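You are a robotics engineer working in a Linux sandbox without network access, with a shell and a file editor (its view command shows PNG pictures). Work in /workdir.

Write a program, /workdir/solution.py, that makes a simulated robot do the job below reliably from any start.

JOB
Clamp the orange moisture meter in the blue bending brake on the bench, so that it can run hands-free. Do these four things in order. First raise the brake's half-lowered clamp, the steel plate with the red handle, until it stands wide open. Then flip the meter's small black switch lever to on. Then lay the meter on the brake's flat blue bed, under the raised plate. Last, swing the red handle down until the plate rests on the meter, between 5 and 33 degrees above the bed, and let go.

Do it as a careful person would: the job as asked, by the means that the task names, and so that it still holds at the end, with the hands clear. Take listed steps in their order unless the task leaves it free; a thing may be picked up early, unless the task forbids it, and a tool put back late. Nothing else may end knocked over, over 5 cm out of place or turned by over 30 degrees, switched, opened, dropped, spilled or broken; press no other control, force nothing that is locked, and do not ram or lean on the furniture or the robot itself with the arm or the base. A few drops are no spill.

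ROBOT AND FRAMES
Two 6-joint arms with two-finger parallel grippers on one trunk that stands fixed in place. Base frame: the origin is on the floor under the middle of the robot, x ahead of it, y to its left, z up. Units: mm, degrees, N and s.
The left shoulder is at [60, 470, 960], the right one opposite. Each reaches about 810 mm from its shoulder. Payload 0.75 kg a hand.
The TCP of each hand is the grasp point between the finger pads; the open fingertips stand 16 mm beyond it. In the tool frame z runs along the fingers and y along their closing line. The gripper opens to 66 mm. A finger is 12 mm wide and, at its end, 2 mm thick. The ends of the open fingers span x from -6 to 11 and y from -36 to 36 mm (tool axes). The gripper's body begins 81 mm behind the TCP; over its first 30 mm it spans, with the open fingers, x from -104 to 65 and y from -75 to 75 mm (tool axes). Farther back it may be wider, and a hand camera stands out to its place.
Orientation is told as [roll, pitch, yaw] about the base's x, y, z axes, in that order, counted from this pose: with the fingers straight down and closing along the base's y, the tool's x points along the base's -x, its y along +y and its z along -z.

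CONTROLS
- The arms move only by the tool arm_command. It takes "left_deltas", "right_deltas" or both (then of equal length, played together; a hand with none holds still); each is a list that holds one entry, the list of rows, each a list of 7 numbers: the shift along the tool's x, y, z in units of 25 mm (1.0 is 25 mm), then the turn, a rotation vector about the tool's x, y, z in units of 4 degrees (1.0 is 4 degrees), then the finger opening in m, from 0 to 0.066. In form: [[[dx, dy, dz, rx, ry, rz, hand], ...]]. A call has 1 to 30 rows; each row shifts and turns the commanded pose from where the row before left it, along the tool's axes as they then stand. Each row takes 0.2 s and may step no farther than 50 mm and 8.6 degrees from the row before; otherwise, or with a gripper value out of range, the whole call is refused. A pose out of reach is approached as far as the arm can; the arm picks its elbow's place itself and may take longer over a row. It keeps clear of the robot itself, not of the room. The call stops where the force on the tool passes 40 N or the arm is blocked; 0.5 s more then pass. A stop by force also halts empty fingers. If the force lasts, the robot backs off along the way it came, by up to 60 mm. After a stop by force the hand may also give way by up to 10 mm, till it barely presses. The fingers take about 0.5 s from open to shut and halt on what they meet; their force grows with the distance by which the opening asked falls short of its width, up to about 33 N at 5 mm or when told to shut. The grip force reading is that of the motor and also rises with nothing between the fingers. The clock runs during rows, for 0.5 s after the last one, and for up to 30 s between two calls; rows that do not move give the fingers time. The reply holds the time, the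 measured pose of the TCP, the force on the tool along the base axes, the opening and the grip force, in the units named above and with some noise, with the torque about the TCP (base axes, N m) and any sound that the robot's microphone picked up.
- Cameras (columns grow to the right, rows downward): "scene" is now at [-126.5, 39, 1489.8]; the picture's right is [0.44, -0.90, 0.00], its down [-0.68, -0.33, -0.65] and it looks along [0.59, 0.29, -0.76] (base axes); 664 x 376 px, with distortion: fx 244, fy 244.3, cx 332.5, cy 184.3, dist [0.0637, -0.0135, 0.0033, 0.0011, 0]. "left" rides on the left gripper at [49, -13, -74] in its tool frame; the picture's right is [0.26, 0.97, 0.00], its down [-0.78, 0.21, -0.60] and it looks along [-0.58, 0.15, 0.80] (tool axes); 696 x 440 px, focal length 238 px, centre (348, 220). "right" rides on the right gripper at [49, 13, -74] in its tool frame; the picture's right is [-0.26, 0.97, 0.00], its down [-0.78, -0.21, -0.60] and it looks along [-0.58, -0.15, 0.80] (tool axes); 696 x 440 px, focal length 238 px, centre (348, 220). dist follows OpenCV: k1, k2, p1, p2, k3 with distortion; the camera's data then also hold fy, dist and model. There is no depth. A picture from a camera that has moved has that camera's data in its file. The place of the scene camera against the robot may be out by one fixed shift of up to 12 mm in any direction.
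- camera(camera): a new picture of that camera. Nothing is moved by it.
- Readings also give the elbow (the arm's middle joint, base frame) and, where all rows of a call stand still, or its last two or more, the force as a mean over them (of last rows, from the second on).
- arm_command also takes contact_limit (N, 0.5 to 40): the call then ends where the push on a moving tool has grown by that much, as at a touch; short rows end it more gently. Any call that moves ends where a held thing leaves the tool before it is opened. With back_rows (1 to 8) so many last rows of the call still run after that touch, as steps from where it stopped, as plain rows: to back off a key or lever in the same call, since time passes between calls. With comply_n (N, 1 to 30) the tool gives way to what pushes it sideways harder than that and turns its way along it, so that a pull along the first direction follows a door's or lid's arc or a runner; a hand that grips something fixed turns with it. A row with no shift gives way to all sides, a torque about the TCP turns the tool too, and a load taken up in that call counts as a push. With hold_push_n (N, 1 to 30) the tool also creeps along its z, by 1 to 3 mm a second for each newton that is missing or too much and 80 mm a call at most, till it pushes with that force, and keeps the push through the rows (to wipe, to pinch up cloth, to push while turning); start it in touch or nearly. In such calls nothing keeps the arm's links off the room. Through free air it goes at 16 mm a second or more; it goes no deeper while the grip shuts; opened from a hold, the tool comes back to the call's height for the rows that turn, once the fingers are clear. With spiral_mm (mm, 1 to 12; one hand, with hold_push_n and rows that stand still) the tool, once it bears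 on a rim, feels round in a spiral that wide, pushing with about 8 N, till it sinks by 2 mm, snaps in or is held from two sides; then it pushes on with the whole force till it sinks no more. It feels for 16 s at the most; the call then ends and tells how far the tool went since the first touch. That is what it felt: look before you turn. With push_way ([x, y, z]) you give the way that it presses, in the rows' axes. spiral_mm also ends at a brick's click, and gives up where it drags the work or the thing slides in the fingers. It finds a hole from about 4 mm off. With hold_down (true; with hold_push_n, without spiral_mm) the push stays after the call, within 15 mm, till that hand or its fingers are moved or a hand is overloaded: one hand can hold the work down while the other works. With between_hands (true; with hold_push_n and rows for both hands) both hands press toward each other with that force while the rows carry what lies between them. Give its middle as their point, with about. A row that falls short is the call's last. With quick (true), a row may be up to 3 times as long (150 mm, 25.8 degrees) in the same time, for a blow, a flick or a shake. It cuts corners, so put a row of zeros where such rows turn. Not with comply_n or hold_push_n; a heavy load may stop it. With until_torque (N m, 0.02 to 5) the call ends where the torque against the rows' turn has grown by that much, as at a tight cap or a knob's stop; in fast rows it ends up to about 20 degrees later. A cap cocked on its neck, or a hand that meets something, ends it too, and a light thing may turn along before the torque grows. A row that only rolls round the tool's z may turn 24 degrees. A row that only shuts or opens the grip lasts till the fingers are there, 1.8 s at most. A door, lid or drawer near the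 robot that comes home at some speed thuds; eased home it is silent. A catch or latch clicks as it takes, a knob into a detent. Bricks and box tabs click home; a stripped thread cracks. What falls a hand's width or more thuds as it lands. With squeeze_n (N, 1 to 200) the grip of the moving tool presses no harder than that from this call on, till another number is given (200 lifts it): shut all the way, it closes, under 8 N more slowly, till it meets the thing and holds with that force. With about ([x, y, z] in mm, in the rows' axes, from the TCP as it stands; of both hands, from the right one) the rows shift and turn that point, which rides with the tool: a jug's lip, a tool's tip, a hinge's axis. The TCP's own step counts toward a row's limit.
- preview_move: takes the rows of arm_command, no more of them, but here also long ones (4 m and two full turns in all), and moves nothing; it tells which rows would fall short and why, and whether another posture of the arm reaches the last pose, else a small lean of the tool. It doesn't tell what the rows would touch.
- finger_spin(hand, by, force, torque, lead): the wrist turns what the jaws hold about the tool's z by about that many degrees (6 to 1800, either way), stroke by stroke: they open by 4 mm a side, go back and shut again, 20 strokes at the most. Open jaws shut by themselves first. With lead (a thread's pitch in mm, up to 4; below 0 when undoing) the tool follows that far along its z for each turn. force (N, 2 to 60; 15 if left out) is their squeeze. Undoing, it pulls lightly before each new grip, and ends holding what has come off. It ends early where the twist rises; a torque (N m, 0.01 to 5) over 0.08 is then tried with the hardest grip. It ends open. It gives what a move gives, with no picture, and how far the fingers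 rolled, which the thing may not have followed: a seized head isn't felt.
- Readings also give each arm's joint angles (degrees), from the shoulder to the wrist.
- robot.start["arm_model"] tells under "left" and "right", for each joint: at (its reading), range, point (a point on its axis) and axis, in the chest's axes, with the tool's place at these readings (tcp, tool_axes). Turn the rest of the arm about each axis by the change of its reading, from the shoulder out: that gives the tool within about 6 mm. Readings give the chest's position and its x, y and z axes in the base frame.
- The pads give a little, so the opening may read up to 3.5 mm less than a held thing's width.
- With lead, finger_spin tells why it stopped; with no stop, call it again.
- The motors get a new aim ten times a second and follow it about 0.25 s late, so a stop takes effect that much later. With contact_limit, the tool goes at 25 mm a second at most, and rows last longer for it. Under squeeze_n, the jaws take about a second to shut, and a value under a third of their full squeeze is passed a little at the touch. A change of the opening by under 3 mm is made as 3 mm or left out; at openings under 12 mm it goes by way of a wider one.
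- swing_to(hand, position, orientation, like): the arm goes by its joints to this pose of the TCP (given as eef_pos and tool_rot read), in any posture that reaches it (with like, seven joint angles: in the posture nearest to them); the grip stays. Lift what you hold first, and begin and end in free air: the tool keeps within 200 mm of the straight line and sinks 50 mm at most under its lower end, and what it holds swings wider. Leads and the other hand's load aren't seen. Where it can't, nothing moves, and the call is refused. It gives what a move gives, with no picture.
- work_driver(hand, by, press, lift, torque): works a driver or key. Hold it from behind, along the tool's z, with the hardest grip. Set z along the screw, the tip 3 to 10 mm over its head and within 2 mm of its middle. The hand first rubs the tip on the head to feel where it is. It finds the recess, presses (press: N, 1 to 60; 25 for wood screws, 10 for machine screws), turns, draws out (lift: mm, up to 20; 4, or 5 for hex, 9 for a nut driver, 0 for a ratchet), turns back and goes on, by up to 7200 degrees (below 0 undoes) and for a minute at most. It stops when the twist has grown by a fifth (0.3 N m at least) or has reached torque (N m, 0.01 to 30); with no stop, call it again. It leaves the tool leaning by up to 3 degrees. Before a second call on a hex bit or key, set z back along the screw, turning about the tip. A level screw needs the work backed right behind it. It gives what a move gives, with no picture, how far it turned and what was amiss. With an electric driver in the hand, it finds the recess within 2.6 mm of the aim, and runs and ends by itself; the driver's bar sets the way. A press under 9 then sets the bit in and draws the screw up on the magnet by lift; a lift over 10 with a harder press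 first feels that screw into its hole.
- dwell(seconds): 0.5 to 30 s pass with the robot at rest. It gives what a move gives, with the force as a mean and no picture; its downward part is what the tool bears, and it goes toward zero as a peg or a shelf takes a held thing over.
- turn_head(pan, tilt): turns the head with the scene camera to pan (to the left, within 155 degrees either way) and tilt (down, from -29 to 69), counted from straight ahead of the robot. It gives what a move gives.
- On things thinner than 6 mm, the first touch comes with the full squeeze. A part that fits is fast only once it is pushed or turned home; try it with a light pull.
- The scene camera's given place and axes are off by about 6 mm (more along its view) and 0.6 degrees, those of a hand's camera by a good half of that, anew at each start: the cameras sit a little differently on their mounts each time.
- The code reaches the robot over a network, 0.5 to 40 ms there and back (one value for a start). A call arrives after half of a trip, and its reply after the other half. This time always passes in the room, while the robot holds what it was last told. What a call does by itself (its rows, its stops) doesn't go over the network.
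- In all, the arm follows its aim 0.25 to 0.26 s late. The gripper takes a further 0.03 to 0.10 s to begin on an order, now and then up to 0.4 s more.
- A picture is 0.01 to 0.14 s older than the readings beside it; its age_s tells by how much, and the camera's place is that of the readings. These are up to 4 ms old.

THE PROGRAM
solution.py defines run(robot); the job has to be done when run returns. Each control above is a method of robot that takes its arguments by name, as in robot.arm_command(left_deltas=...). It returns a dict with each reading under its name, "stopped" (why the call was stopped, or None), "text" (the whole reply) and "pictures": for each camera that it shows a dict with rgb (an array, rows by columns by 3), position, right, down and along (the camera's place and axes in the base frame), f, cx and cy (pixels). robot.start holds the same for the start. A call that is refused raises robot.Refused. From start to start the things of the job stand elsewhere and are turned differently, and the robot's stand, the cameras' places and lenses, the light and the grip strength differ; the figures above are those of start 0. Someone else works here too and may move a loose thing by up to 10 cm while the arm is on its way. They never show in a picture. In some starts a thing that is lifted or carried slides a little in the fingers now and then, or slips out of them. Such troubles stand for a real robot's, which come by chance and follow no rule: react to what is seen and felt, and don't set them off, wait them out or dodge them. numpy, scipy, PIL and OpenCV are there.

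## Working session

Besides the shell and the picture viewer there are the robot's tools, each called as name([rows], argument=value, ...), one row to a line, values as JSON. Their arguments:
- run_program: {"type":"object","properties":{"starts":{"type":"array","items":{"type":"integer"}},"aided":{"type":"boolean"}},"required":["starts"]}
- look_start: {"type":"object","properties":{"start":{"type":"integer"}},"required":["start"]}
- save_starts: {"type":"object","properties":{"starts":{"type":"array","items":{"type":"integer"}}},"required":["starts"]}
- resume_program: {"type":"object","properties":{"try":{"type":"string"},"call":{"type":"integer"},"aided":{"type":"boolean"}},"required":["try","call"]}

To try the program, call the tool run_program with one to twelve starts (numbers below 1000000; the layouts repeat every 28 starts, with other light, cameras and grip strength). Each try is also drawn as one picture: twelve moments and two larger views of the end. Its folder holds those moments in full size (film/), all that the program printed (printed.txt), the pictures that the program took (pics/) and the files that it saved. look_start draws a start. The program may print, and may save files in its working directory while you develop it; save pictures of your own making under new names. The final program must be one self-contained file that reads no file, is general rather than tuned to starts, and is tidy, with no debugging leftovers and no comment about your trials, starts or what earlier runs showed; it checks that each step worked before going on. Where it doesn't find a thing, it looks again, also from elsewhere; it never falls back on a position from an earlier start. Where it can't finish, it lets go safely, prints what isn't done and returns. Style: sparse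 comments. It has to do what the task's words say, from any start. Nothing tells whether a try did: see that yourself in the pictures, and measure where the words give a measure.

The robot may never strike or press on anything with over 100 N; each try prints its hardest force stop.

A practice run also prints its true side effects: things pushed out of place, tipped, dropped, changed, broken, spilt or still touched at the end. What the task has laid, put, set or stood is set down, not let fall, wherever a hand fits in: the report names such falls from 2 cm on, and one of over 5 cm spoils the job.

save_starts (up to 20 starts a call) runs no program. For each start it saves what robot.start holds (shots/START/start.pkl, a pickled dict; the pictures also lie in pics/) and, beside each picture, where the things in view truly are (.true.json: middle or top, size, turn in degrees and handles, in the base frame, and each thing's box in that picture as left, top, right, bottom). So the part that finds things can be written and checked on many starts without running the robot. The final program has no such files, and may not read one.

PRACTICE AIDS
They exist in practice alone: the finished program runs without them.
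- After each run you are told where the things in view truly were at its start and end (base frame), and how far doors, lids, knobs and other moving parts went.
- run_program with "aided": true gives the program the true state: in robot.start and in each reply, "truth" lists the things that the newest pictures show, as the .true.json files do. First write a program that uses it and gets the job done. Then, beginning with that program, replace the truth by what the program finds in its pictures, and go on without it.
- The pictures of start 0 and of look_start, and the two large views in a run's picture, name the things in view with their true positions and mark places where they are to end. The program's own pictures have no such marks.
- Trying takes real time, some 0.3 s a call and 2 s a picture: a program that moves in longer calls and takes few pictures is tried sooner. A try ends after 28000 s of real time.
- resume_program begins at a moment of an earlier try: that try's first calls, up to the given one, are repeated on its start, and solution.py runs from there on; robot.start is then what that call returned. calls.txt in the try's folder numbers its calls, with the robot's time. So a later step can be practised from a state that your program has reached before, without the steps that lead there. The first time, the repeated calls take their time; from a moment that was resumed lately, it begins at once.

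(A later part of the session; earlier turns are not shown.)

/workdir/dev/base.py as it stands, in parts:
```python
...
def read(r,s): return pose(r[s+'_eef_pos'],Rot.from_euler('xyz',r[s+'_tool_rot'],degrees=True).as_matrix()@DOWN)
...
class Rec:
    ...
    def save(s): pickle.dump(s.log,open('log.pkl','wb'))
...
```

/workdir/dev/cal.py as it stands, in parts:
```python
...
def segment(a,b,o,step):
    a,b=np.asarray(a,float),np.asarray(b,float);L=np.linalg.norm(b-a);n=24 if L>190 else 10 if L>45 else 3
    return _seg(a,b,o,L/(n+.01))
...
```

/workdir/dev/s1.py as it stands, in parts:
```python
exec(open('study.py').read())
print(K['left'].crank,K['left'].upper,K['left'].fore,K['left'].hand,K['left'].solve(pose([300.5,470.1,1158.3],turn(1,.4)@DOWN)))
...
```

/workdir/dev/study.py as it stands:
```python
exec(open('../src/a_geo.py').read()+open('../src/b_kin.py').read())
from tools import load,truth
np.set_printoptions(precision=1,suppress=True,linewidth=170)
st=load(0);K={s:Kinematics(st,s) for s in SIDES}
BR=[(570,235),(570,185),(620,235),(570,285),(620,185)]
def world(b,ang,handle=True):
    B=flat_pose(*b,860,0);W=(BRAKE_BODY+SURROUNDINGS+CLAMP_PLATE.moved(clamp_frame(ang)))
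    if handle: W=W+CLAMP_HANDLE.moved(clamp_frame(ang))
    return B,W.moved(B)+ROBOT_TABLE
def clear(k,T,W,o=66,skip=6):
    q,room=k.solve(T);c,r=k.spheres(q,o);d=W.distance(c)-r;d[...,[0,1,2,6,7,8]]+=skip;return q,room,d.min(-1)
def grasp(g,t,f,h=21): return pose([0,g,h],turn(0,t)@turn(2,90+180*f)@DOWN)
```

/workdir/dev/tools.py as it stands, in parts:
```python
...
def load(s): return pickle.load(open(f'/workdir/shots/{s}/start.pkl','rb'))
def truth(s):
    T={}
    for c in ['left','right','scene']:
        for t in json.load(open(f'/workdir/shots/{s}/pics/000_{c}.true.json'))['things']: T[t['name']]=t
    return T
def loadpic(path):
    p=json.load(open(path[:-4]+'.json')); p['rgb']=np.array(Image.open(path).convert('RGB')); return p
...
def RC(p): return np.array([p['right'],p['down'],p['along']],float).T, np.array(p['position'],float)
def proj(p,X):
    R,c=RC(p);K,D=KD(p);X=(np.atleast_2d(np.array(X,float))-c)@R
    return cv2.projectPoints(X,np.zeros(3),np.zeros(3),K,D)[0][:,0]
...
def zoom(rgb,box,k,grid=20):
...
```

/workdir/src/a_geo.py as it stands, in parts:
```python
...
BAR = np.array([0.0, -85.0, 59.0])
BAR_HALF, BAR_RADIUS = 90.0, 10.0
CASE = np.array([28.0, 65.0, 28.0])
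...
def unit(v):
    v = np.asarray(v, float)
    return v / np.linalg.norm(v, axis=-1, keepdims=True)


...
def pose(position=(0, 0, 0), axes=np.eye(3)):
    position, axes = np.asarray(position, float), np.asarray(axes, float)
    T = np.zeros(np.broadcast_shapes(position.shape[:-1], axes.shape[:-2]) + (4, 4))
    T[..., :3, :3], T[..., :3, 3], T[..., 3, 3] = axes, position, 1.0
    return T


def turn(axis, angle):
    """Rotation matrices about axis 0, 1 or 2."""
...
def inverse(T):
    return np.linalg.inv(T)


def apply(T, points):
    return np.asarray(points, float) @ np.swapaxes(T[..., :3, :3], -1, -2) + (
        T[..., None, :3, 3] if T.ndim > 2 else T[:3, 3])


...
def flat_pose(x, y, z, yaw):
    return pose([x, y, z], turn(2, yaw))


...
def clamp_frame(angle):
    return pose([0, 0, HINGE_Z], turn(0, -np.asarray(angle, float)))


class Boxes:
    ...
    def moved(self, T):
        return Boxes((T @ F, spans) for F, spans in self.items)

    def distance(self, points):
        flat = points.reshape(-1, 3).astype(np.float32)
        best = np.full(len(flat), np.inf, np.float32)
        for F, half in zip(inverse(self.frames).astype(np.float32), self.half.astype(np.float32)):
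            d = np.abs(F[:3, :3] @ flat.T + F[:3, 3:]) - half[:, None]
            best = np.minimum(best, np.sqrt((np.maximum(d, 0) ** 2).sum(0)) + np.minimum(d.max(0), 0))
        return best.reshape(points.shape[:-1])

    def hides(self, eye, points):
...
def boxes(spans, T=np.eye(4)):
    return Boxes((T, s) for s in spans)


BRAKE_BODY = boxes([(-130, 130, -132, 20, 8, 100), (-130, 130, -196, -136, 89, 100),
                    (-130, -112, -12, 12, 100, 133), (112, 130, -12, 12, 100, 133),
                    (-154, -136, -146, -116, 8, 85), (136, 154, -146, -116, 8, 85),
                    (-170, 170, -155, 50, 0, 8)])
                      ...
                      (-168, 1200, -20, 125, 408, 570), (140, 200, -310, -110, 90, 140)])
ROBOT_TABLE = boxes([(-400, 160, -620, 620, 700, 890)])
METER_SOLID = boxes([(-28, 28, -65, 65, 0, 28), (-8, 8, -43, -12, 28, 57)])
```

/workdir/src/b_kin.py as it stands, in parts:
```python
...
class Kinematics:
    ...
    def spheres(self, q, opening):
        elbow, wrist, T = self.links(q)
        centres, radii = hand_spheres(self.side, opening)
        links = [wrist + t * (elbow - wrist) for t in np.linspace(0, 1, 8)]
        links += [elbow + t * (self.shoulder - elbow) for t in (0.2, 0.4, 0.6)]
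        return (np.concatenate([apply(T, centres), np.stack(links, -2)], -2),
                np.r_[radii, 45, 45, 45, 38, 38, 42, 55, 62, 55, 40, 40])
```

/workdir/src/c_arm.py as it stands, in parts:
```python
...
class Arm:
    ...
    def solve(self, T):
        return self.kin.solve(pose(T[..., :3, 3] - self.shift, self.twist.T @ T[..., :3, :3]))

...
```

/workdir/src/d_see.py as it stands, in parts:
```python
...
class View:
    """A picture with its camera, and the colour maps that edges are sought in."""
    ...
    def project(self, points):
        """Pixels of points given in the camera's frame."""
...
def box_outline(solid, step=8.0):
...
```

View /workdir/pics/z.png

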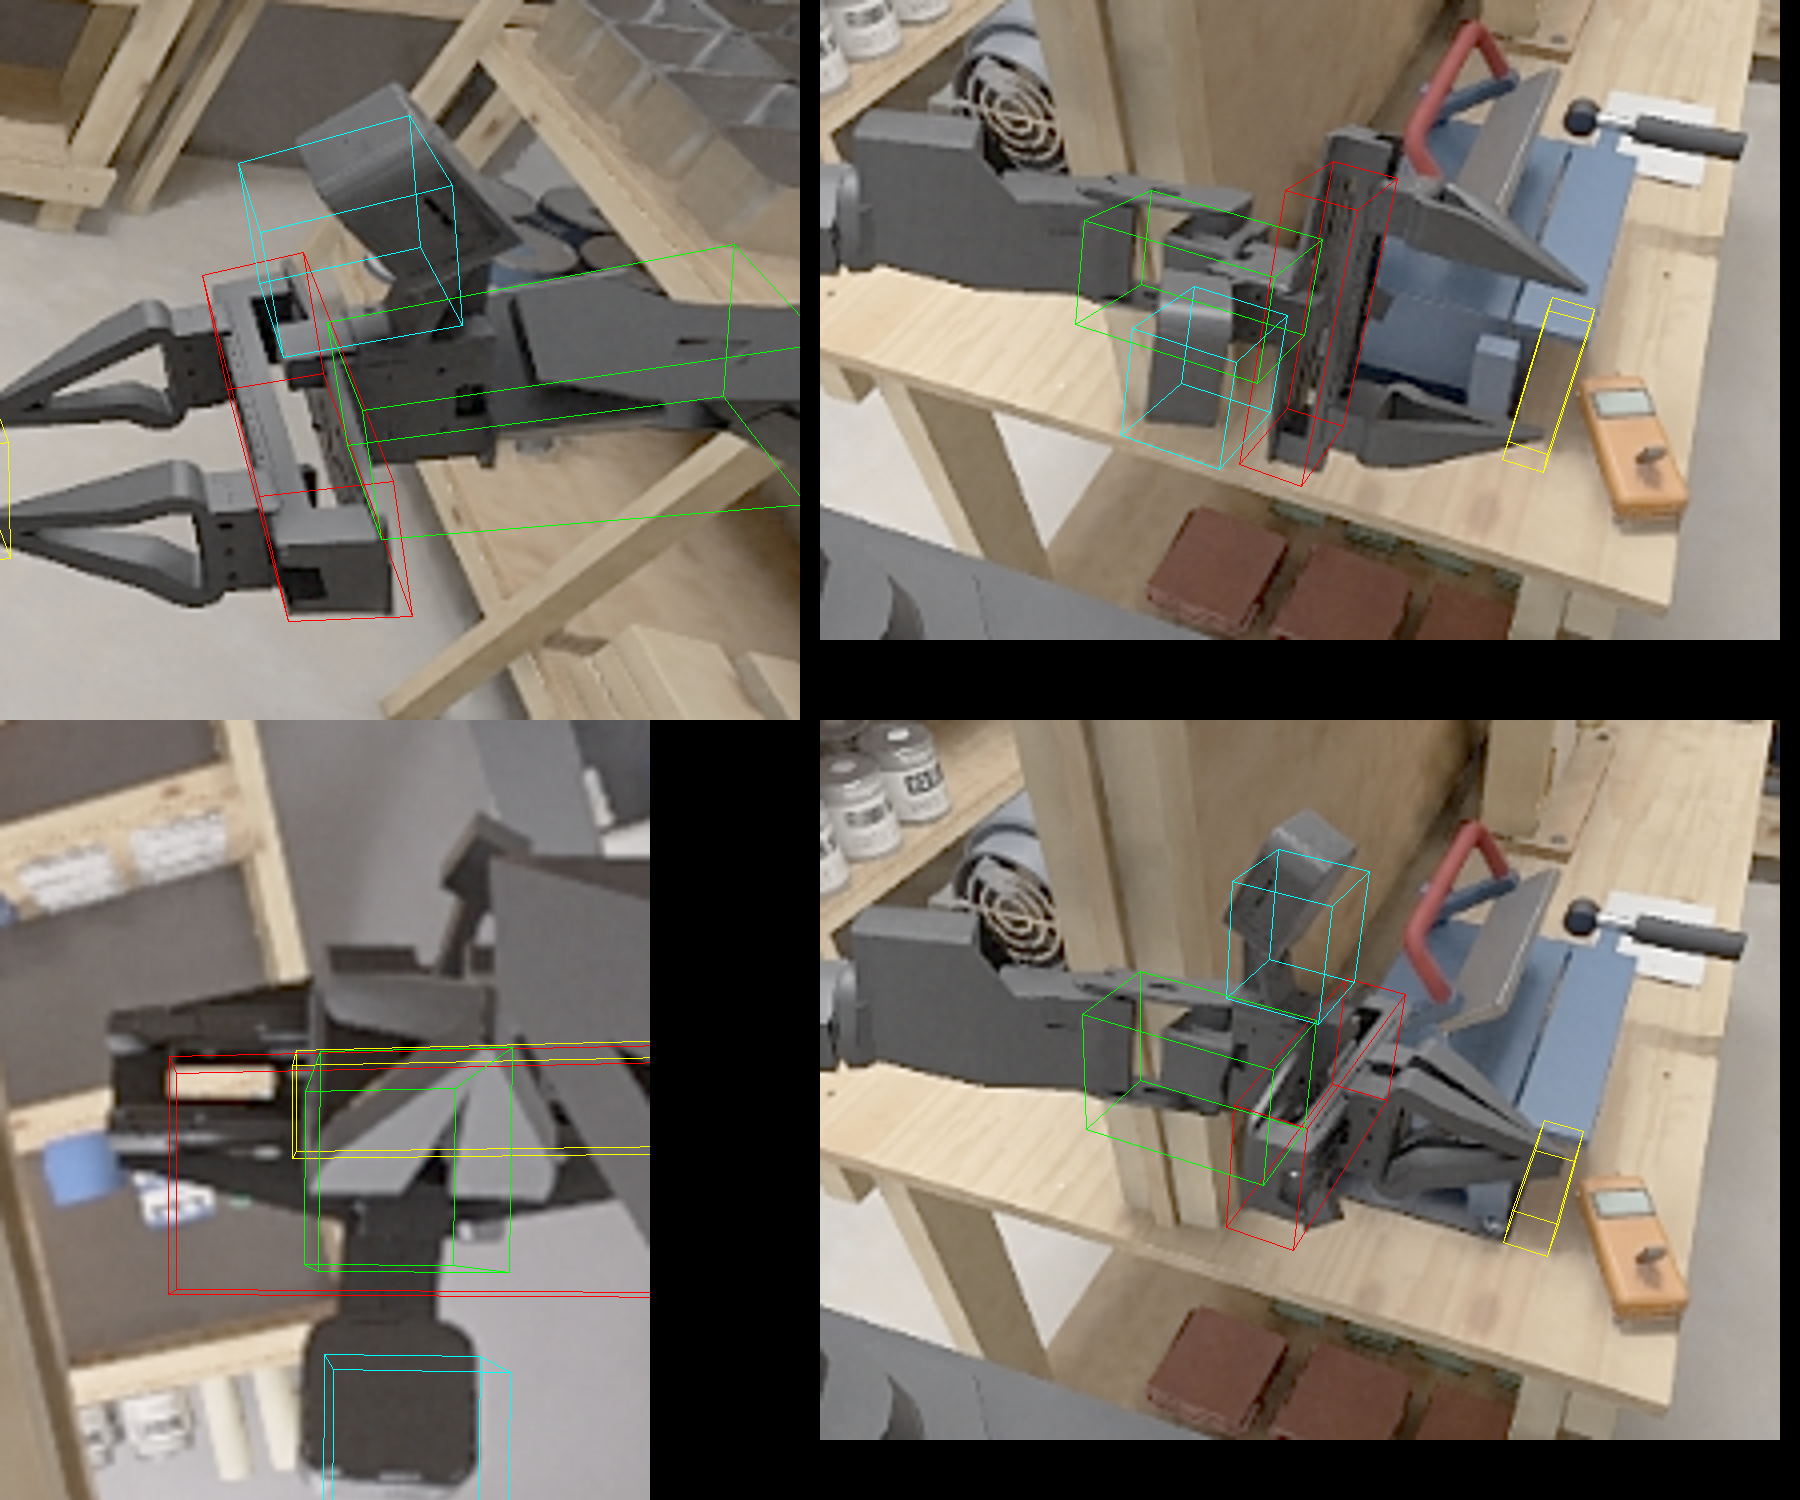

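```bash
cd /workdir/dev; sed -i 's/n=24 if L>190 else 10 if L>45 else 3/n=20 if L>120 else 8 if L>45 else 3/' cal.py; time python3 cal.py | tail -11
```

```text
(np.float64(370.8960944537627), array([ 2.6,  1.9,  9.7,  1.7,  0.5, -0.4]), np.int64(402))
{'L': 129.9, 'yl0': -197.4, 'yl1': -137.9, 'yb': -133.2, 'yr': 12.1, 'yp': 14.2, 'zp': 132.9, 'xpi': 111.5, 'sx0': 154.8, 'sx1': 134.8, 'sy0': -147.1, 'sy1': -115.5, 'sz': 84.2, 'Bx': 169.2, 'By': -155.0, 'Bz': 6.3, 'Lp': 104.6, 'r0': -130.1, 'r1': -72.7, 'h0': -18.2, 'h1': -7.2, 'zl': 88.9, 'ax0': 84.5, 'ax1': 103.0, 'ay': -94.3, 'ah': 7.5, 'hx': 94.8, 'hr': 7.5, 'hy': -85.0, 'hz': 59.0}
[[ 4.5  3.9  2.4  1.4  0.3  0. ]
 [ 2.   2.   0.5  1.6  0.4 -0.1]
 [ 2.6  4.   4.4  1.5 -0.1 -1.1]
 [ 3.   4.   7.7  1.2 -0.  -0.5]
 [ 6.4 -1.4  4.3  1.2 -0.2 -0.4]
 [ 0.  -4.6 -0.4  0.9  0.1 -1.4]
 [-0.6 -4.1 -1.2 -0.3  0.6 -1.9]
 [ 0.6 -2.1 -4.9 -0.3  1.5 -0.9]
 [ 1.9  3.5  8.9  1.9  0.6 -0.6]]
real	1m10.014s
user	1m10.654s
sys	0m0.177s
```

View /workdir/pics/z.png

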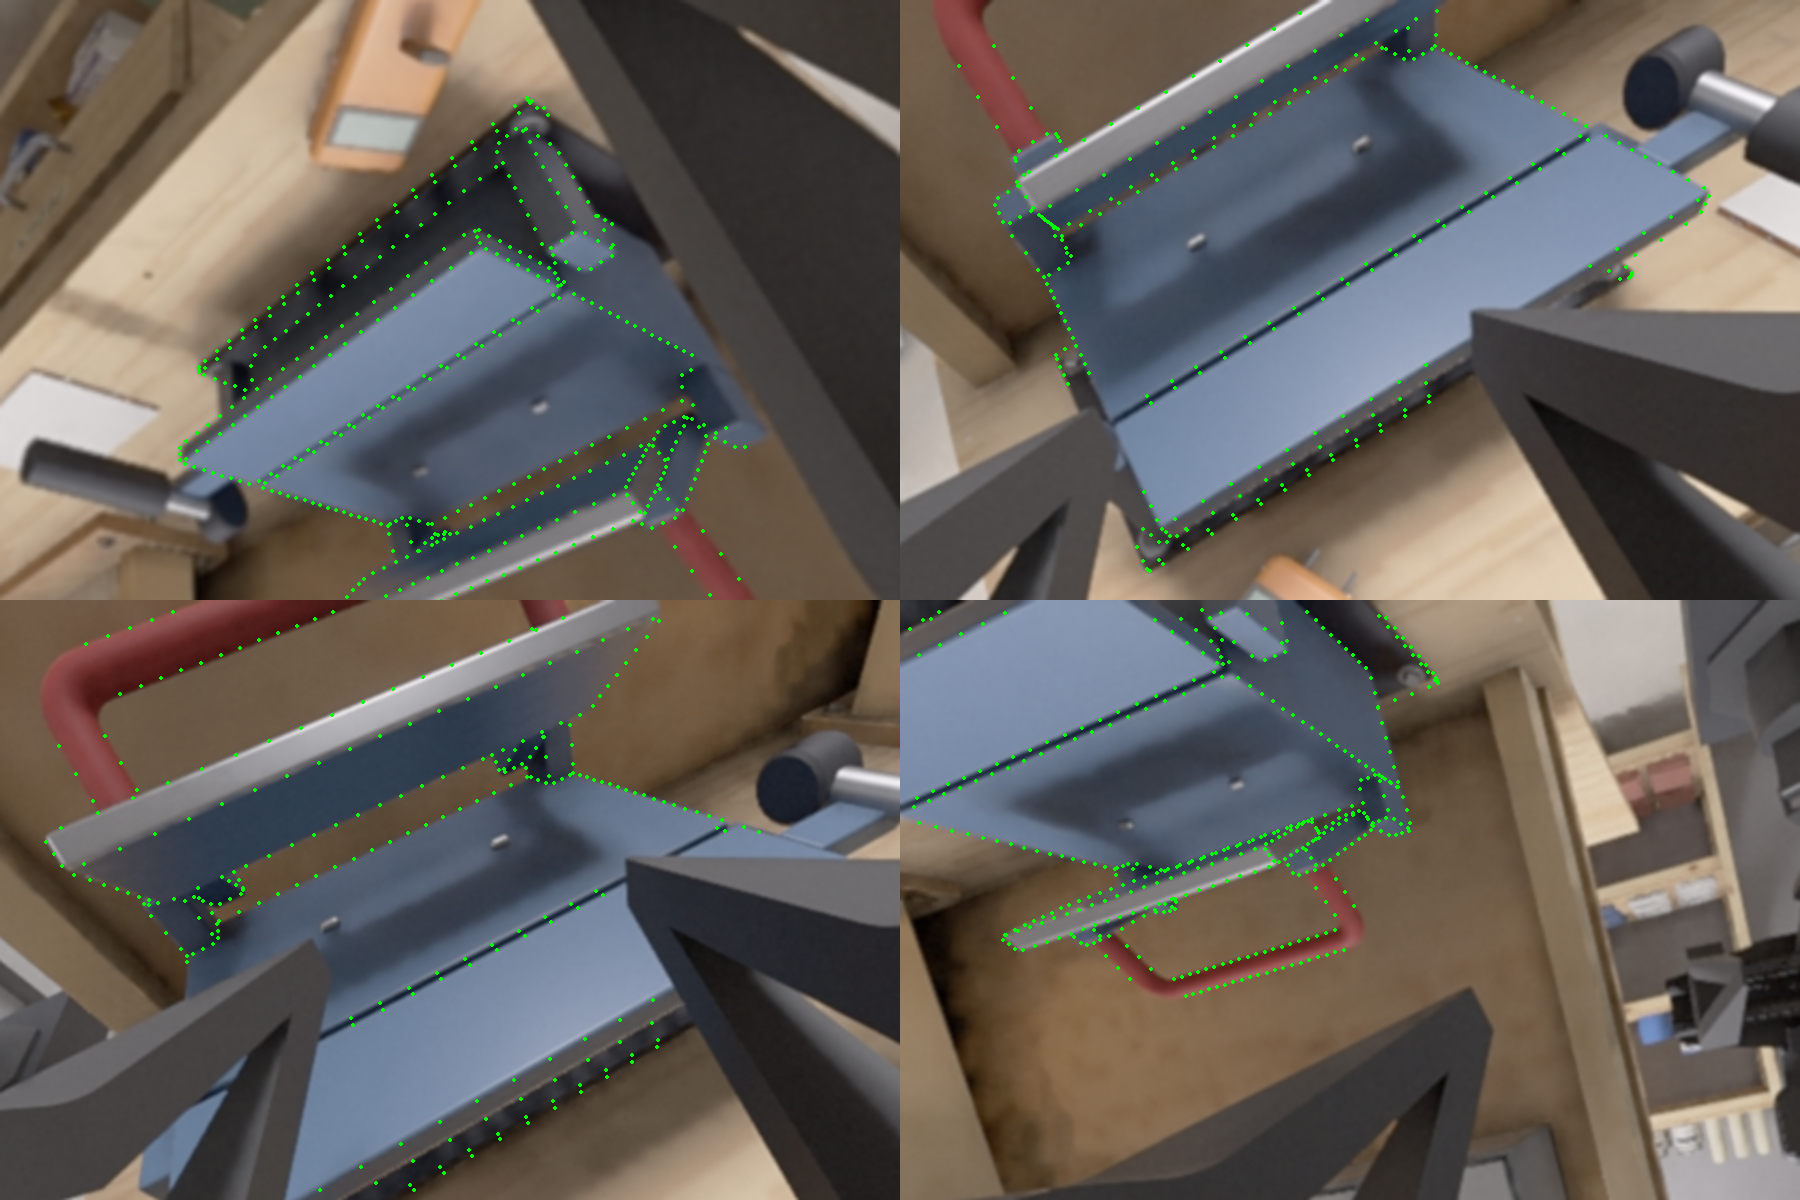

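```bash
cd /workdir/dev; cat > m2.py <<'E'
exec(open('../src/a_geo.py').read()+open('../src/b_kin.py').read()+open('../src/d_see.py').read())
from tools import loadpic,zoom,Image,ImageDraw
import pickle
files,cams,d=pickle.load(open('cal.pkl','rb'))
S=boxes([(-272, 1200, -282, 545, -18, 0), (-245, -207, 88, 126, 0, 625), (-252, 1200, 126, 138, 0, 720),(-168, 1200, 0, 126, 412, 560),(150,175,-290,-130,105,135)])
out=Image.new('RGB',(1800,1140))
for i,j in enumerate([8,3,7,0]):
    v=View(loadpic(files[j]));k=900/696
    im=Image.fromarray((255*(v.rgb/255)**.6).astype('uint8')).resize((900,569),Image.BICUBIC);dr=ImageDraw.Draw(im)
    P=box_outline(S,6)(0)[:,0];P=P[~S.hides(cams[j][:3,3],P)];X=apply(inverse(cams[j]),P);u=v.project(X[X[:,2]>20])
    for a in (u+.5)*k: dr.point(tuple(a),fill='lime');dr.point(tuple(a+[1,0]),fill='lime')
    out.paste(im,(i%2*900,i//2*570))
out.save('../pics/z.png')
E
python3 m2.py
```

```text
(no output)
```

View /workdir/pics/z.png

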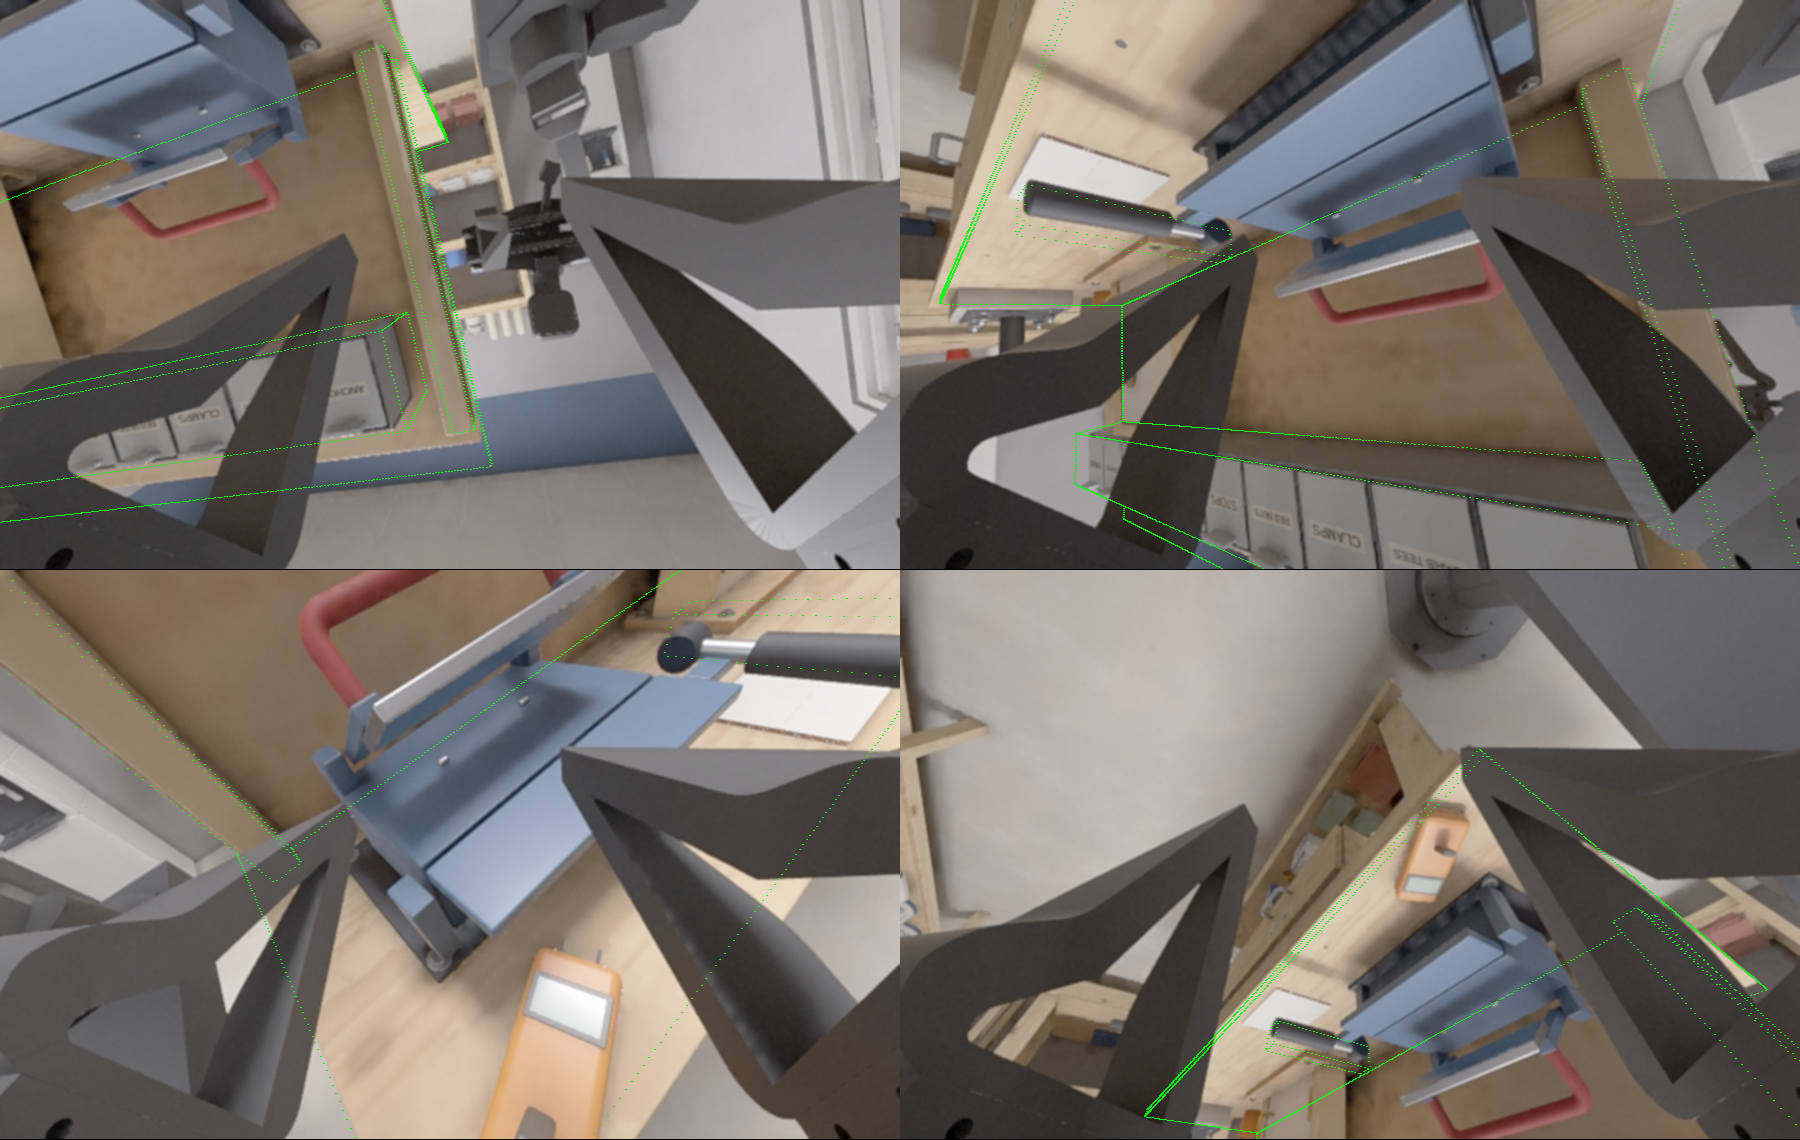

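```bash
cd /workdir/src; python3 - <<'E'
s=open('a_geo.py').read()
i=s.index('BRAKE_BODY =')
s=s[:i]+'''BRAKE_BODY = boxes([(-130, 130, -133, 13, 6, 100), (-130, 130, -197, -137.5, 89, 100),
                    (-130, -111.5, -14, 14, 100, 133), (111.5, 130, -14, 14, 100, 133),
                    (-155, -135, -147, -115.5, 6, 84), (135, 155, -147, -115.5, 6, 84),
                    (-169.5, 169.5, -155, 50, 0, 6)])
CLAMP_PLATE = boxes([(-105, 105, -130, -73, -18, -7), (-103, -85, -94, 0, -7, 7.5), (85, 103, -94, 0, -7, 7.5)])
CLAMP_HANDLE = boxes([(-102, 102, -92.5, -77.5, 51.5, 66.5), (-102, -87, -92.5, -77.5, 7, 52), (87, 102, -92.5, -77.5, 7, 52)])
SURROUNDINGS = boxes([(-272, 1200, -297, 545, -200, 0), (-245, -202, 84, 176, 0, 640), (-252, 1200, 123, 140, 0, 700),
                      (-165, 1200, -20, 125, 408, 570), (135, 190, -295, -110, 90, 140), (-120, 1200, 140, 545, 0, 600)])
ROBOT_STAND = boxes([(-400, 160, -620, 620, 700, 890), (-400, -80, -200, 200, 890, 1700)])
METER_SOLID = boxes([(-28, 28, -65, 65, 0, 28), (-8, 8, -43, -12, 28, 57)])
'''
s=s.replace("BAR_HALF, BAR_RADIUS = 90.0, 10.0","BAR_HALF, BAR_RADIUS = 94.5, 7.5")
open('a_geo.py','w').write(s)
E
cd ../dev; sed -i 's/ROBOT_TABLE/ROBOT_STAND/' study.py; cat > s2.py <<'E'
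exec(open('study.py').read())
angs=np.array([10,20,35,50,65,77,86.])
Ws={(b,a):world(b,a,True) for b in BR for a in angs}
C=[]
for (kind,p,ax),beta,gam,f,share in itertools.product([('bar70',[-70,-85,59],[1,0,0]),('bar55',[-55,-85,59],[1,0,0]),('leg',[-94.5,-85,36],[0,0,1])],range(10,75,8),range(-60,121,10),(0,1),(1,.5,0)):
    if kind=='leg' and share<1: continue
    # gam: lean direction at the open clamp, 0 = +y, 90 = down
    z=np.array([np.cos(np.radians(beta)),np.sin(np.radians(beta))*np.cos(np.radians(gam)),-np.sin(np.radians(beta))*np.sin(np.radians(gam))])
    y=unit(np.cross(z,turn(0,-85)@ax))*(1-2*f);R=np.c_[np.cross(y,z),y,z]
    C.append(((kind,beta,gam,f,share),pose(apply(clamp_frame(angs),np.array([p]))[:,0],turn(0,-(angs-85)*share)@R)))
T=np.array([c[1] for c in C]);sc=np.full(len(C),99.);rm=sc.copy()
for (b,a),(B,W) in Ws.items():
    q,room=K['left'].solve(B@T[:,list(angs).index(a)]);c,r=K['left'].spheres(q,48 if a in(10,20,35,86) else 15)
    d=W.distance(c)-r
    if a not in(10,20,35,86): d[:,:12]=np.maximum(d[:,:12],99)
    d[:,:12]+=10
    sc=np.minimum(sc,d.min(1));rm=np.minimum(rm,room)
for kind in('bar70','bar55','leg'):
    ii=[i for i in np.argsort(-sc) if C[i][0][0]==kind and rm[i]>0][:8]
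    for i in ii: print(C[i][0],sc[i].round(1),rm[i].round())
E
python3 s2.py
```

```text
('bar70', 10, 30, 1, 1) 5.0 29.0
('bar70', 10, -40, 1, 0) 4.4 29.0
('bar70', 10, -40, 1, 1) 4.0 34.0
('bar70', 10, -30, 1, 1) 3.6 33.0
('bar70', 10, -20, 1, 1) 3.6 32.0
('bar70', 10, 0, 1, 0.5) 3.1 29.0
('bar70', 10, -10, 1, 0.5) 2.3 30.0
('bar70', 10, 40, 1, 1) 1.8 29.0
('bar55', 10, 0, 1, 0.5) 1.4 28.0
('bar55', 10, 40, 1, 1) -0.0 28.0
('bar55', 10, 30, 1, 1) -2.0 28.0
('bar55', 10, -30, 1, 0) -3.1 28.0
('bar55', 10, -10, 1, 0.5) -3.9 28.0
('bar55', 18, 40, 1, 0) -4.1 28.0
('bar55', 10, 40, 1, 0) -4.4 31.0
('bar55', 10, 10, 1, 0.5) -4.6 28.0
('leg', 26, 90, 0, 1) 11.7 16.0
('leg', 10, 100, 0, 1) 8.8 24.0
('leg', 18, -60, 0, 1) 8.8 21.0
('leg', 18, 90, 0, 1) 8.8 19.0
('leg', 18, -50, 0, 1) 8.4 24.0
('leg', 10, 90, 0, 1) 7.3 25.0
('leg', 10, -60, 0, 1) 6.9 33.0
('leg', 18, 80, 0, 1) 6.6 23.0
```

```bash
cd /workdir/dev; cat > s2.py <<'E'
exec(open('study.py').read())
angs=np.array([10,20,35,50,65,77,86.])
own=CLAMP_PLATE+CLAMP_HANDLE
C=[]
for (kind,p,ax),beta,gam,f,share in itertools.product([('bar75',[-75,-85,59],[1,0,0]),('bar55',[-55,-85,59],[1,0,0]),('leg',[-94.5,-85,34],[0,0,1])],range(2,75,6),range(-90,151,10),(0,1),(1,.5,0)):
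    if kind=='leg' and share<1: continue
    z=np.array([np.cos(np.radians(beta)),np.sin(np.radians(beta))*np.cos(np.radians(gam)),-np.sin(np.radians(beta))*np.sin(np.radians(gam))])
    y=unit(np.cross(z,turn(0,-85)@ax))*(1-2*f);R=np.c_[np.cross(y,z),y,z]
    C.append(((kind,beta,gam,f,share),pose(apply(clamp_frame(angs),np.array([p]))[:,0],turn(0,-(angs-85)*share)@R)))
T=np.array([c[1] for c in C]);sc=np.full((len(C),len(angs)),99.);rm=sc[:,0].copy();so=rm.copy();who=np.zeros(sc.shape,int)
for b in BR:
  B=flat_pose(*b,860,0);W=(BRAKE_BODY+SURROUNDINGS).moved(B)+ROBOT_STAND
  for j,a in enumerate(angs):
    q,room=K['left'].solve(B@T[:,j]);c,r=K['left'].spheres(q,40)
    d=W.distance(c)-r;who[:,j]=np.where(d.min(1)<sc[:,j],d.argmin(1),who[:,j]);sc[:,j]=np.minimum(sc[:,j],d.min(1));rm=np.minimum(rm,room)
    so=np.minimum(so,(own.moved(B@clamp_frame(a)).distance(c)-r).min(1))
for kind in('bar75','bar55','leg'):
    ii=[i for i in np.argsort(-sc.min(1)) if C[i][0][0]==kind and rm[i]>0 and so[i]>0][:10]
    for i in ii: print(C[i][0],sc[i].round(),who[i],'own',so[i].round(),'room',rm[i].round())
E
python3 s2.py
```

```text
('bar75', 8, -20, 1, 1) [12. 13. 20. 25. 22. 14.  8.] [21 21 21 12 16 16 20] own 4.0 room 33.0
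('bar75', 8, -10, 1, 1) [ 6. 12. 23. 23. 22. 19.  8.] [21 21 12 12 12 16 20] own 5.0 room 33.0
('bar75', 8, -30, 1, 1) [12. 13. 18. 23. 17.  9.  6.] [21 21 21 21 16 16 16] own 1.0 room 34.0
('bar75', 8, 20, 1, 1) [ 3. 21. 26. 27. 28. 21.  9.] [21 21 12 12 20 20 23] own 1.0 room 31.0
('bar75', 14, -20, 1, 1) [ 2.  2.  6. 17. 15. 14. 14.] [21 21 21 21 12 12 12] own 3.0 room 31.0
('bar75', 8, -20, 1, 0.5) [ 1. 14. 21. 23. 22. 16.  8.] [21 21 12 12 12 16 20] own 2.0 room 31.0
('bar75', 8, 0, 1, 1) [-2.  8. 21. 23. 23. 21. 10.] [21 21 12 12 12 20 23] own 5.0 room 32.0
('bar75', 14, -10, 1, 1) [-3. -1. 10. 16. 16. 15. 14.] [21 21 21 12 12 12 12] own 5.0 room 30.0
('bar75', 8, 10, 1, 1) [-3. 12. 22. 23. 25. 21. 10.] [21 21 12 12 12 20 23] own 4.0 room 32.0
('bar75', 8, -30, 1, 0.5) [-4.  8. 21. 24. 22. 11.  6.] [21 21 12 12 16 16 16] own 1.0 room 32.0
('bar55', 2, 10, 1, 1) [-0. 11. 12. 15. 13. -1. -7.] [21 12 12 12 26 26 26] own 2.0 room 32.0
('bar55', 2, 0, 1, 1) [ 0. 12. 14. 16. 13. -1. -7.] [21 21 12 12 26 26 26] own 4.0 room 32.0
('bar55', 2, -10, 1, 1) [ 3.  9. 19. 18. 12. -1. -7.] [21 21 12 12 26 26 26] own 4.0 room 32.0
('bar55', 2, -20, 1, 1) [ 3.  8. 18. 22. 12. -1. -7.] [21 21 21 12 26 26 26] own 2.0 room 31.0
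('bar55', 8, -20, 1, 1) [-8. -6.  4. 13. 10.  9.  1.] [21 21 21 12 12 12 26] own 1.0 room 31.0
('bar55', 8, -10, 1, 1) [-8. -5.  9. 11.  9.  7.  2.] [21 21 21 12 12 12 26] own 4.0 room 31.0
('bar55', 8, 0, 1, 1) [-13.  -2.   7.  10.  10.   9.   2.] [21 21 12 12 12 12 26] own 4.0 room 30.0
('bar55', 8, 10, 1, 1) [-14.   3.   8.  10.  13.  12.   2.] [21 21 12 12 12 26 26] own 1.0 room 30.0
('bar55', 2, 150, 0, 0.5) [  9.  16.  22.  22.   5.  -6. -18.] [21 12 12 27 26 26 25] own 0.0 room 26.0
('bar55', 2, 150, 0, 1) [ 12.  17.  19.  19.   5.  -6. -18.] [21 21 21 21 26 26 25] own 0.0 room 26.0
('leg', 26, 90, 0, 1) [14. 28. 43. 45. 38. 18. 12.] [21 21  4  4 20 20 20] own 5.0 room 16.0
('leg', 14, 100, 0, 1) [23. 32. 34. 37. 30. 14. 10.] [21  4  4  4 20 20 23] own 7.0 room 19.0
('leg', 8, -90, 0, 1) [14. 15. 17. 19. 19. 13. 10.] [ 5  5  5  5  5 20 20] own 7.0 room 30.0
('leg', 20, 90, 0, 1) [17. 28. 38. 41. 35. 16.  9.] [21 21  4  4 20 20 20] own 6.0 room 18.0
('leg', 8, 110, 0, 1) [25. 27. 29. 32. 27. 13.  9.] [21  4  4  4 20 20 23] own 7.0 room 26.0
('leg', 2, 150, 0, 1) [22. 22. 24. 28. 25. 12.  9.] [ 4  4  4  4 20 20 20] own 7.0 room 34.0
('leg', 2, 140, 0, 1) [22. 23. 25. 28. 25. 12.  9.] [ 4  4  4  4 20 20 20] own 7.0 room 34.0
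('leg', 8, -80, 0, 1) [14. 14. 16. 19. 19. 13.  9.] [ 5  5  5  5  5 20 20] own 7.0 room 32.0
('leg', 2, 130, 0, 1) [22. 23. 25. 28. 26. 12.  9.] [ 4  4  4  4 20 20 20] own 7.0 room 34.0
('leg', 8, 100, 0, 1) [23. 27. 29. 32. 28. 13.  8.] [21  4  4  4 20 20 20] own 7.0 room 27.0
```

```bash
cd /workdir/dev; cat > s2.py <<'E'
exec(open('study.py').read())
angs=np.array([10,20,35,50,65,77,86.])
own=CLAMP_PLATE+CLAMP_HANDLE
def hg(a,lam,k0,k1,h=32,deep=5):
    k=k0+(k1-k0)*(a-15)/70
    R0=np.array([[0,0,1],[0,-1,0],[1,0,0.]]) # tool z = +x, tool x = clamp +z
    return clamp_frame(a)@pose([-94.5,-85,h],turn(2,lam)@turn(1,-k)@R0)@pose([0,0,deep])
C=[(p,hg(angs,*p)) for p in itertools.product(range(-20,41,5),range(-30,31,5),range(-10,41,5))]
T=np.array([c[1] for c in C]);sc=np.full((len(C),len(angs)),99.);rm=sc[:,0].copy();so=rm.copy();who=np.zeros(sc.shape,int)
for b in BR:
  B=flat_pose(*b,860,0);W=(BRAKE_BODY+SURROUNDINGS).moved(B)+ROBOT_STAND
  for j,a in enumerate(angs):
    q,room=K['left'].solve(B@T[:,j]);c,r=K['left'].spheres(q,44)
    d=W.distance(c)-r;who[:,j]=np.where(d.min(1)<sc[:,j],d.argmin(1),who[:,j]);sc[:,j]=np.minimum(sc[:,j],d.min(1));rm=np.minimum(rm,room)
    so=np.minimum(so,(own.moved(B@clamp_frame(a)).distance(c)-r).min(1))
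for mx in (0,10,15,20,60):
  ii=[i for i in np.argsort(-sc.min(1)) if rm[i]>0 and so[i]>0 and abs(C[i][0][1]-C[i][0][2])<=mx][:4]
  for i in ii: print(C[i][0],sc[i].round(),who[i],'own',so[i].round(),'room',rm[i].round())
print(K['left'].solve(flat_pose(570,235,860,0)@hg(angs,15,-5,10))[0])
E
python3 s2.py
```

```text
(-5, 0, 0) [13. 13. 15. 18. 18. 16. 14.] [ 5  5  5  5  5  5 20] own 8.0 room 31.0
(0, 0, 0) [18. 18. 20. 23. 24. 17. 13.] [ 4  4  4  5  5 20 20] own 8.0 room 34.0
(5, 0, 0) [15. 20. 23. 26. 27. 17. 12.] [21 21  4  4  4 20 20] own 8.0 room 31.0
(10, 0, 0) [13. 20. 26. 29. 30. 18. 12.] [21 21  4  4  4 20 20] own 7.0 room 27.0
(25, -5, 0) [16. 29. 37. 40. 41. 23. 15.] [21 21  4  4 20 20 20] own 7.0 room 19.0
(25, -10, 0) [26. 38. 39. 41. 41. 23. 15.] [21  4  4  4 20 20 20] own 7.0 room 20.0
(-5, -5, 0) [16. 16. 18. 20. 19. 17. 14.] [ 5  5  5  5  5  5 20] own 8.0 room 31.0
(-5, -10, 0) [19. 19. 20. 21. 20. 17. 14.] [ 5  5  5  5  5  5 20] own 8.0 room 30.0
(35, -10, 5) [22. 38. 44. 47. 49. 29. 18.] [21 21  3  3  3 20 20] own 7.0 room 17.0
(30, -10, 5) [24. 38. 42. 43. 45. 26. 16.] [21 21  4  4  4 20 20] own 7.0 room 21.0
(40, -10, 5) [21. 38. 45. 48. 48. 26. 15.] [21 21  0  0 27 27 26] own 7.0 room 11.0
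(25, -5, 0) [16. 29. 37. 40. 41. 23. 15.] [21 21  4  4 20 20 20] own 7.0 room 19.0
(40, -10, 10) [21. 37. 45. 48. 50. 34. 20.] [21 21  0  3  0 27 27] own 6.0 room 11.0
(35, -10, 10) [22. 37. 44. 46. 48. 32. 19.] [21 21  3  4  4 20 20] own 6.0 room 17.0
(35, -10, 5) [22. 38. 44. 47. 49. 29. 18.] [21 21  3  3  3 20 20] own 7.0 room 17.0
(35, -15, 5) [33. 43. 45. 47. 46. 29. 18.] [21  0  3  3 27 20 20] own 7.0 room 18.0
(20, -15, 25) [36. 35. 34. 33. 33. 32. 28.] [ 4  4  4  4  4  4 20] own 0.0 room 30.0
(20, -10, 25) [32. 34. 33. 32. 33. 32. 28.] [21  4  4  4  4  4 20] own 0.0 room 29.0
(15, -10, 25) [31. 30. 29. 29. 29. 28. 27.] [4 4 4 4 4 4 4] own 1.0 room 32.0
(15, -15, 25) [33. 31. 30. 30. 30. 29. 27.] [4 4 4 4 4 4 4] own 1.0 room 33.0
[[ 57.5  22.6  99.1 -92.5  69.6 -49.5]
 [ 56.7  19.6 101.  -92.8  67.9 -40.9]
 [ 55.1  15.2 104.1 -93.1  65.6 -27.7]
 [ 53.2  11.1 107.4 -93.2  63.3 -14.3]
 [ 50.9   7.3 110.8 -92.9  60.7  -0.8]
 [ 48.7   4.5 113.5 -92.3  58.2  10. ]
 [ 47.    2.6 115.6 -91.8  55.9  18. ]]
```

```bash
cd /workdir/dev; cat > c1.py <<'E'
exec(open('../src/a_geo.py').read()+open('../src/b_kin.py').read()+open('../src/d_see.py').read())
from tools import *
np.set_printoptions(precision=2,suppress=True,linewidth=170)
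out=Image.new('RGB',(1600,1120))
for i,s in enumerate([0,3,5,9,12,13,16,17,19,21,23,26,8,24]):
    p=load(s)['pictures']['scene'];v=View(p);T=truth(s);u=proj(p,np.array(T['flashing brake bed']['top'])+[-90,-20,-40])[0].astype(int)
    r,g,b=np.moveaxis(v.log,2,0);sl=np.s_[max(0,u[1]-70):u[1]+70,u[0]-65:u[0]+68]
    A=[v.rgb[sl],np.dstack([(r-g)*500]*3)[sl],np.dstack([(v.rgb[...,0]-v.rgb[...,1])*3]*3)[sl]]
    out.paste(Image.fromarray(np.clip(np.hstack(A),0,255).astype('uint8')).resize((533,187)),(i%3*533,i//3*187))
for i,k in enumerate(['008','022','010']):
    v=View(loadpic(f'../runs/004_start0/pics/{k}_right.png'));r,g,b=np.moveaxis(v.log,2,0);sl=np.s_[0:440,200:600]
    A=[v.rgb[sl],np.dstack([(r-g)*500]*3)[sl],np.dstack([(v.rgb[...,0]-v.rgb[...,1])*3]*3)[sl]]
    out.paste(Image.fromarray(np.clip(np.hstack(A),0,255).astype('uint8')).resize((533,187)),(i*533,5*187))
out.save('../pics/z.png')
E
python3 c1.py
```

```text
(no output)
```

View /workdir/pics/z.png

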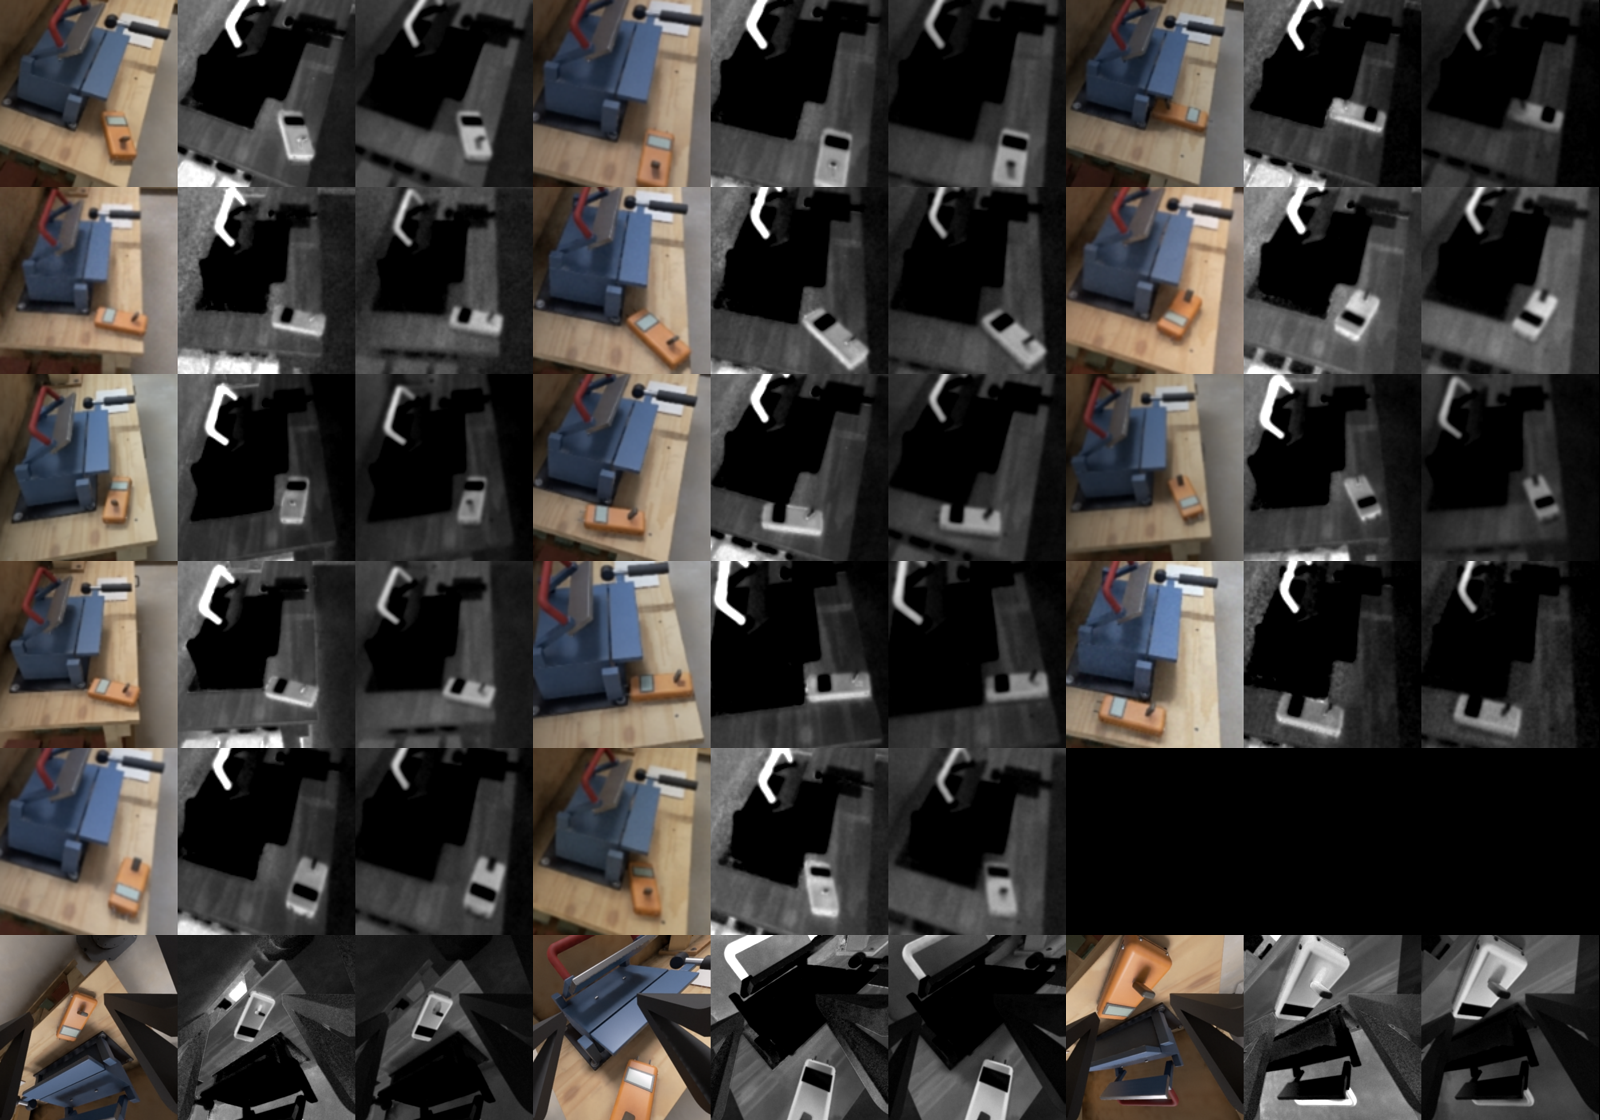

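```bash
cd /workdir/dev; cat > f1.py <<'E'
from tools import *
from base import read
np.set_printoptions(precision=1,suppress=True,linewidth=170)
out=Image.new('RGB',(1800,1000))
d=load(0);p=d['pictures']['right'];T=read(d,'right')
g=lambda a:(255*(a/255.)**.55).astype('uint8')
out.paste(zoom(g(p['rgb']),(130,110,580,360),4),(0,0));out.save('../pics/z.png')
for s in range(6):
  d=load(s)
  for side in('left','right'):
    p=d['pictures'][side];T=read(d,side);R,c=RC(p);print(s,side,p['f'],p['cx'],p['cy'],(c-T[:3,3])@T[:3,:3],(T[:3,:3].T@R)[:,2]*100,p.get('dist'))
E
python3 f1.py
```

```text
0 left 238.1 348.0 220.0 [ 47.9 -12.9 -73.9] [-57.7  15.1  80.3] None
0 right 238.1 348.0 220.0 [ 49.1  13.8 -74.9] [-57.7 -15.4  80.2] None
1 left 238.1 348.0 220.0 [ 48.6 -12.  -74.1] [-57.8  15.3  80.2] None
1 right 238.1 348.0 220.0 [ 46.2  11.2 -70.4] [-57.8 -15.3  80.2] None
2 left 238.1 348.0 220.0 [ 47.8 -12.2 -73.7] [-57.7  15.2  80.3] None
2 right 238.1 348.0 220.0 [ 49.8  12.7 -75.2] [-57.7 -15.3  80.2] None
3 left 238.1 348.0 220.0 [ 48.1 -13.2 -74.1] [-57.8  15.3  80.2] None
3 right 238.1 348.0 220.0 [ 48.6  14.1 -75.2] [-57.7 -15.2  80.3] None
4 left 238.1 348.0 220.0 [ 47.7 -12.8 -74.1] [-57.7  15.3  80.3] None
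4 right 238.1 348.0 220.0 [ 49.   13.8 -74.8] [-57.8 -15.2  80.2] None
5 left 238.1 348.0 220.0 [ 48.9 -12.1 -73.8] [-57.7  15.2  80.2] None
5 right 238.1 348.0 220.0 [ 48.8  11.9 -74.7] [-57.8 -15.2  80.2] None
```

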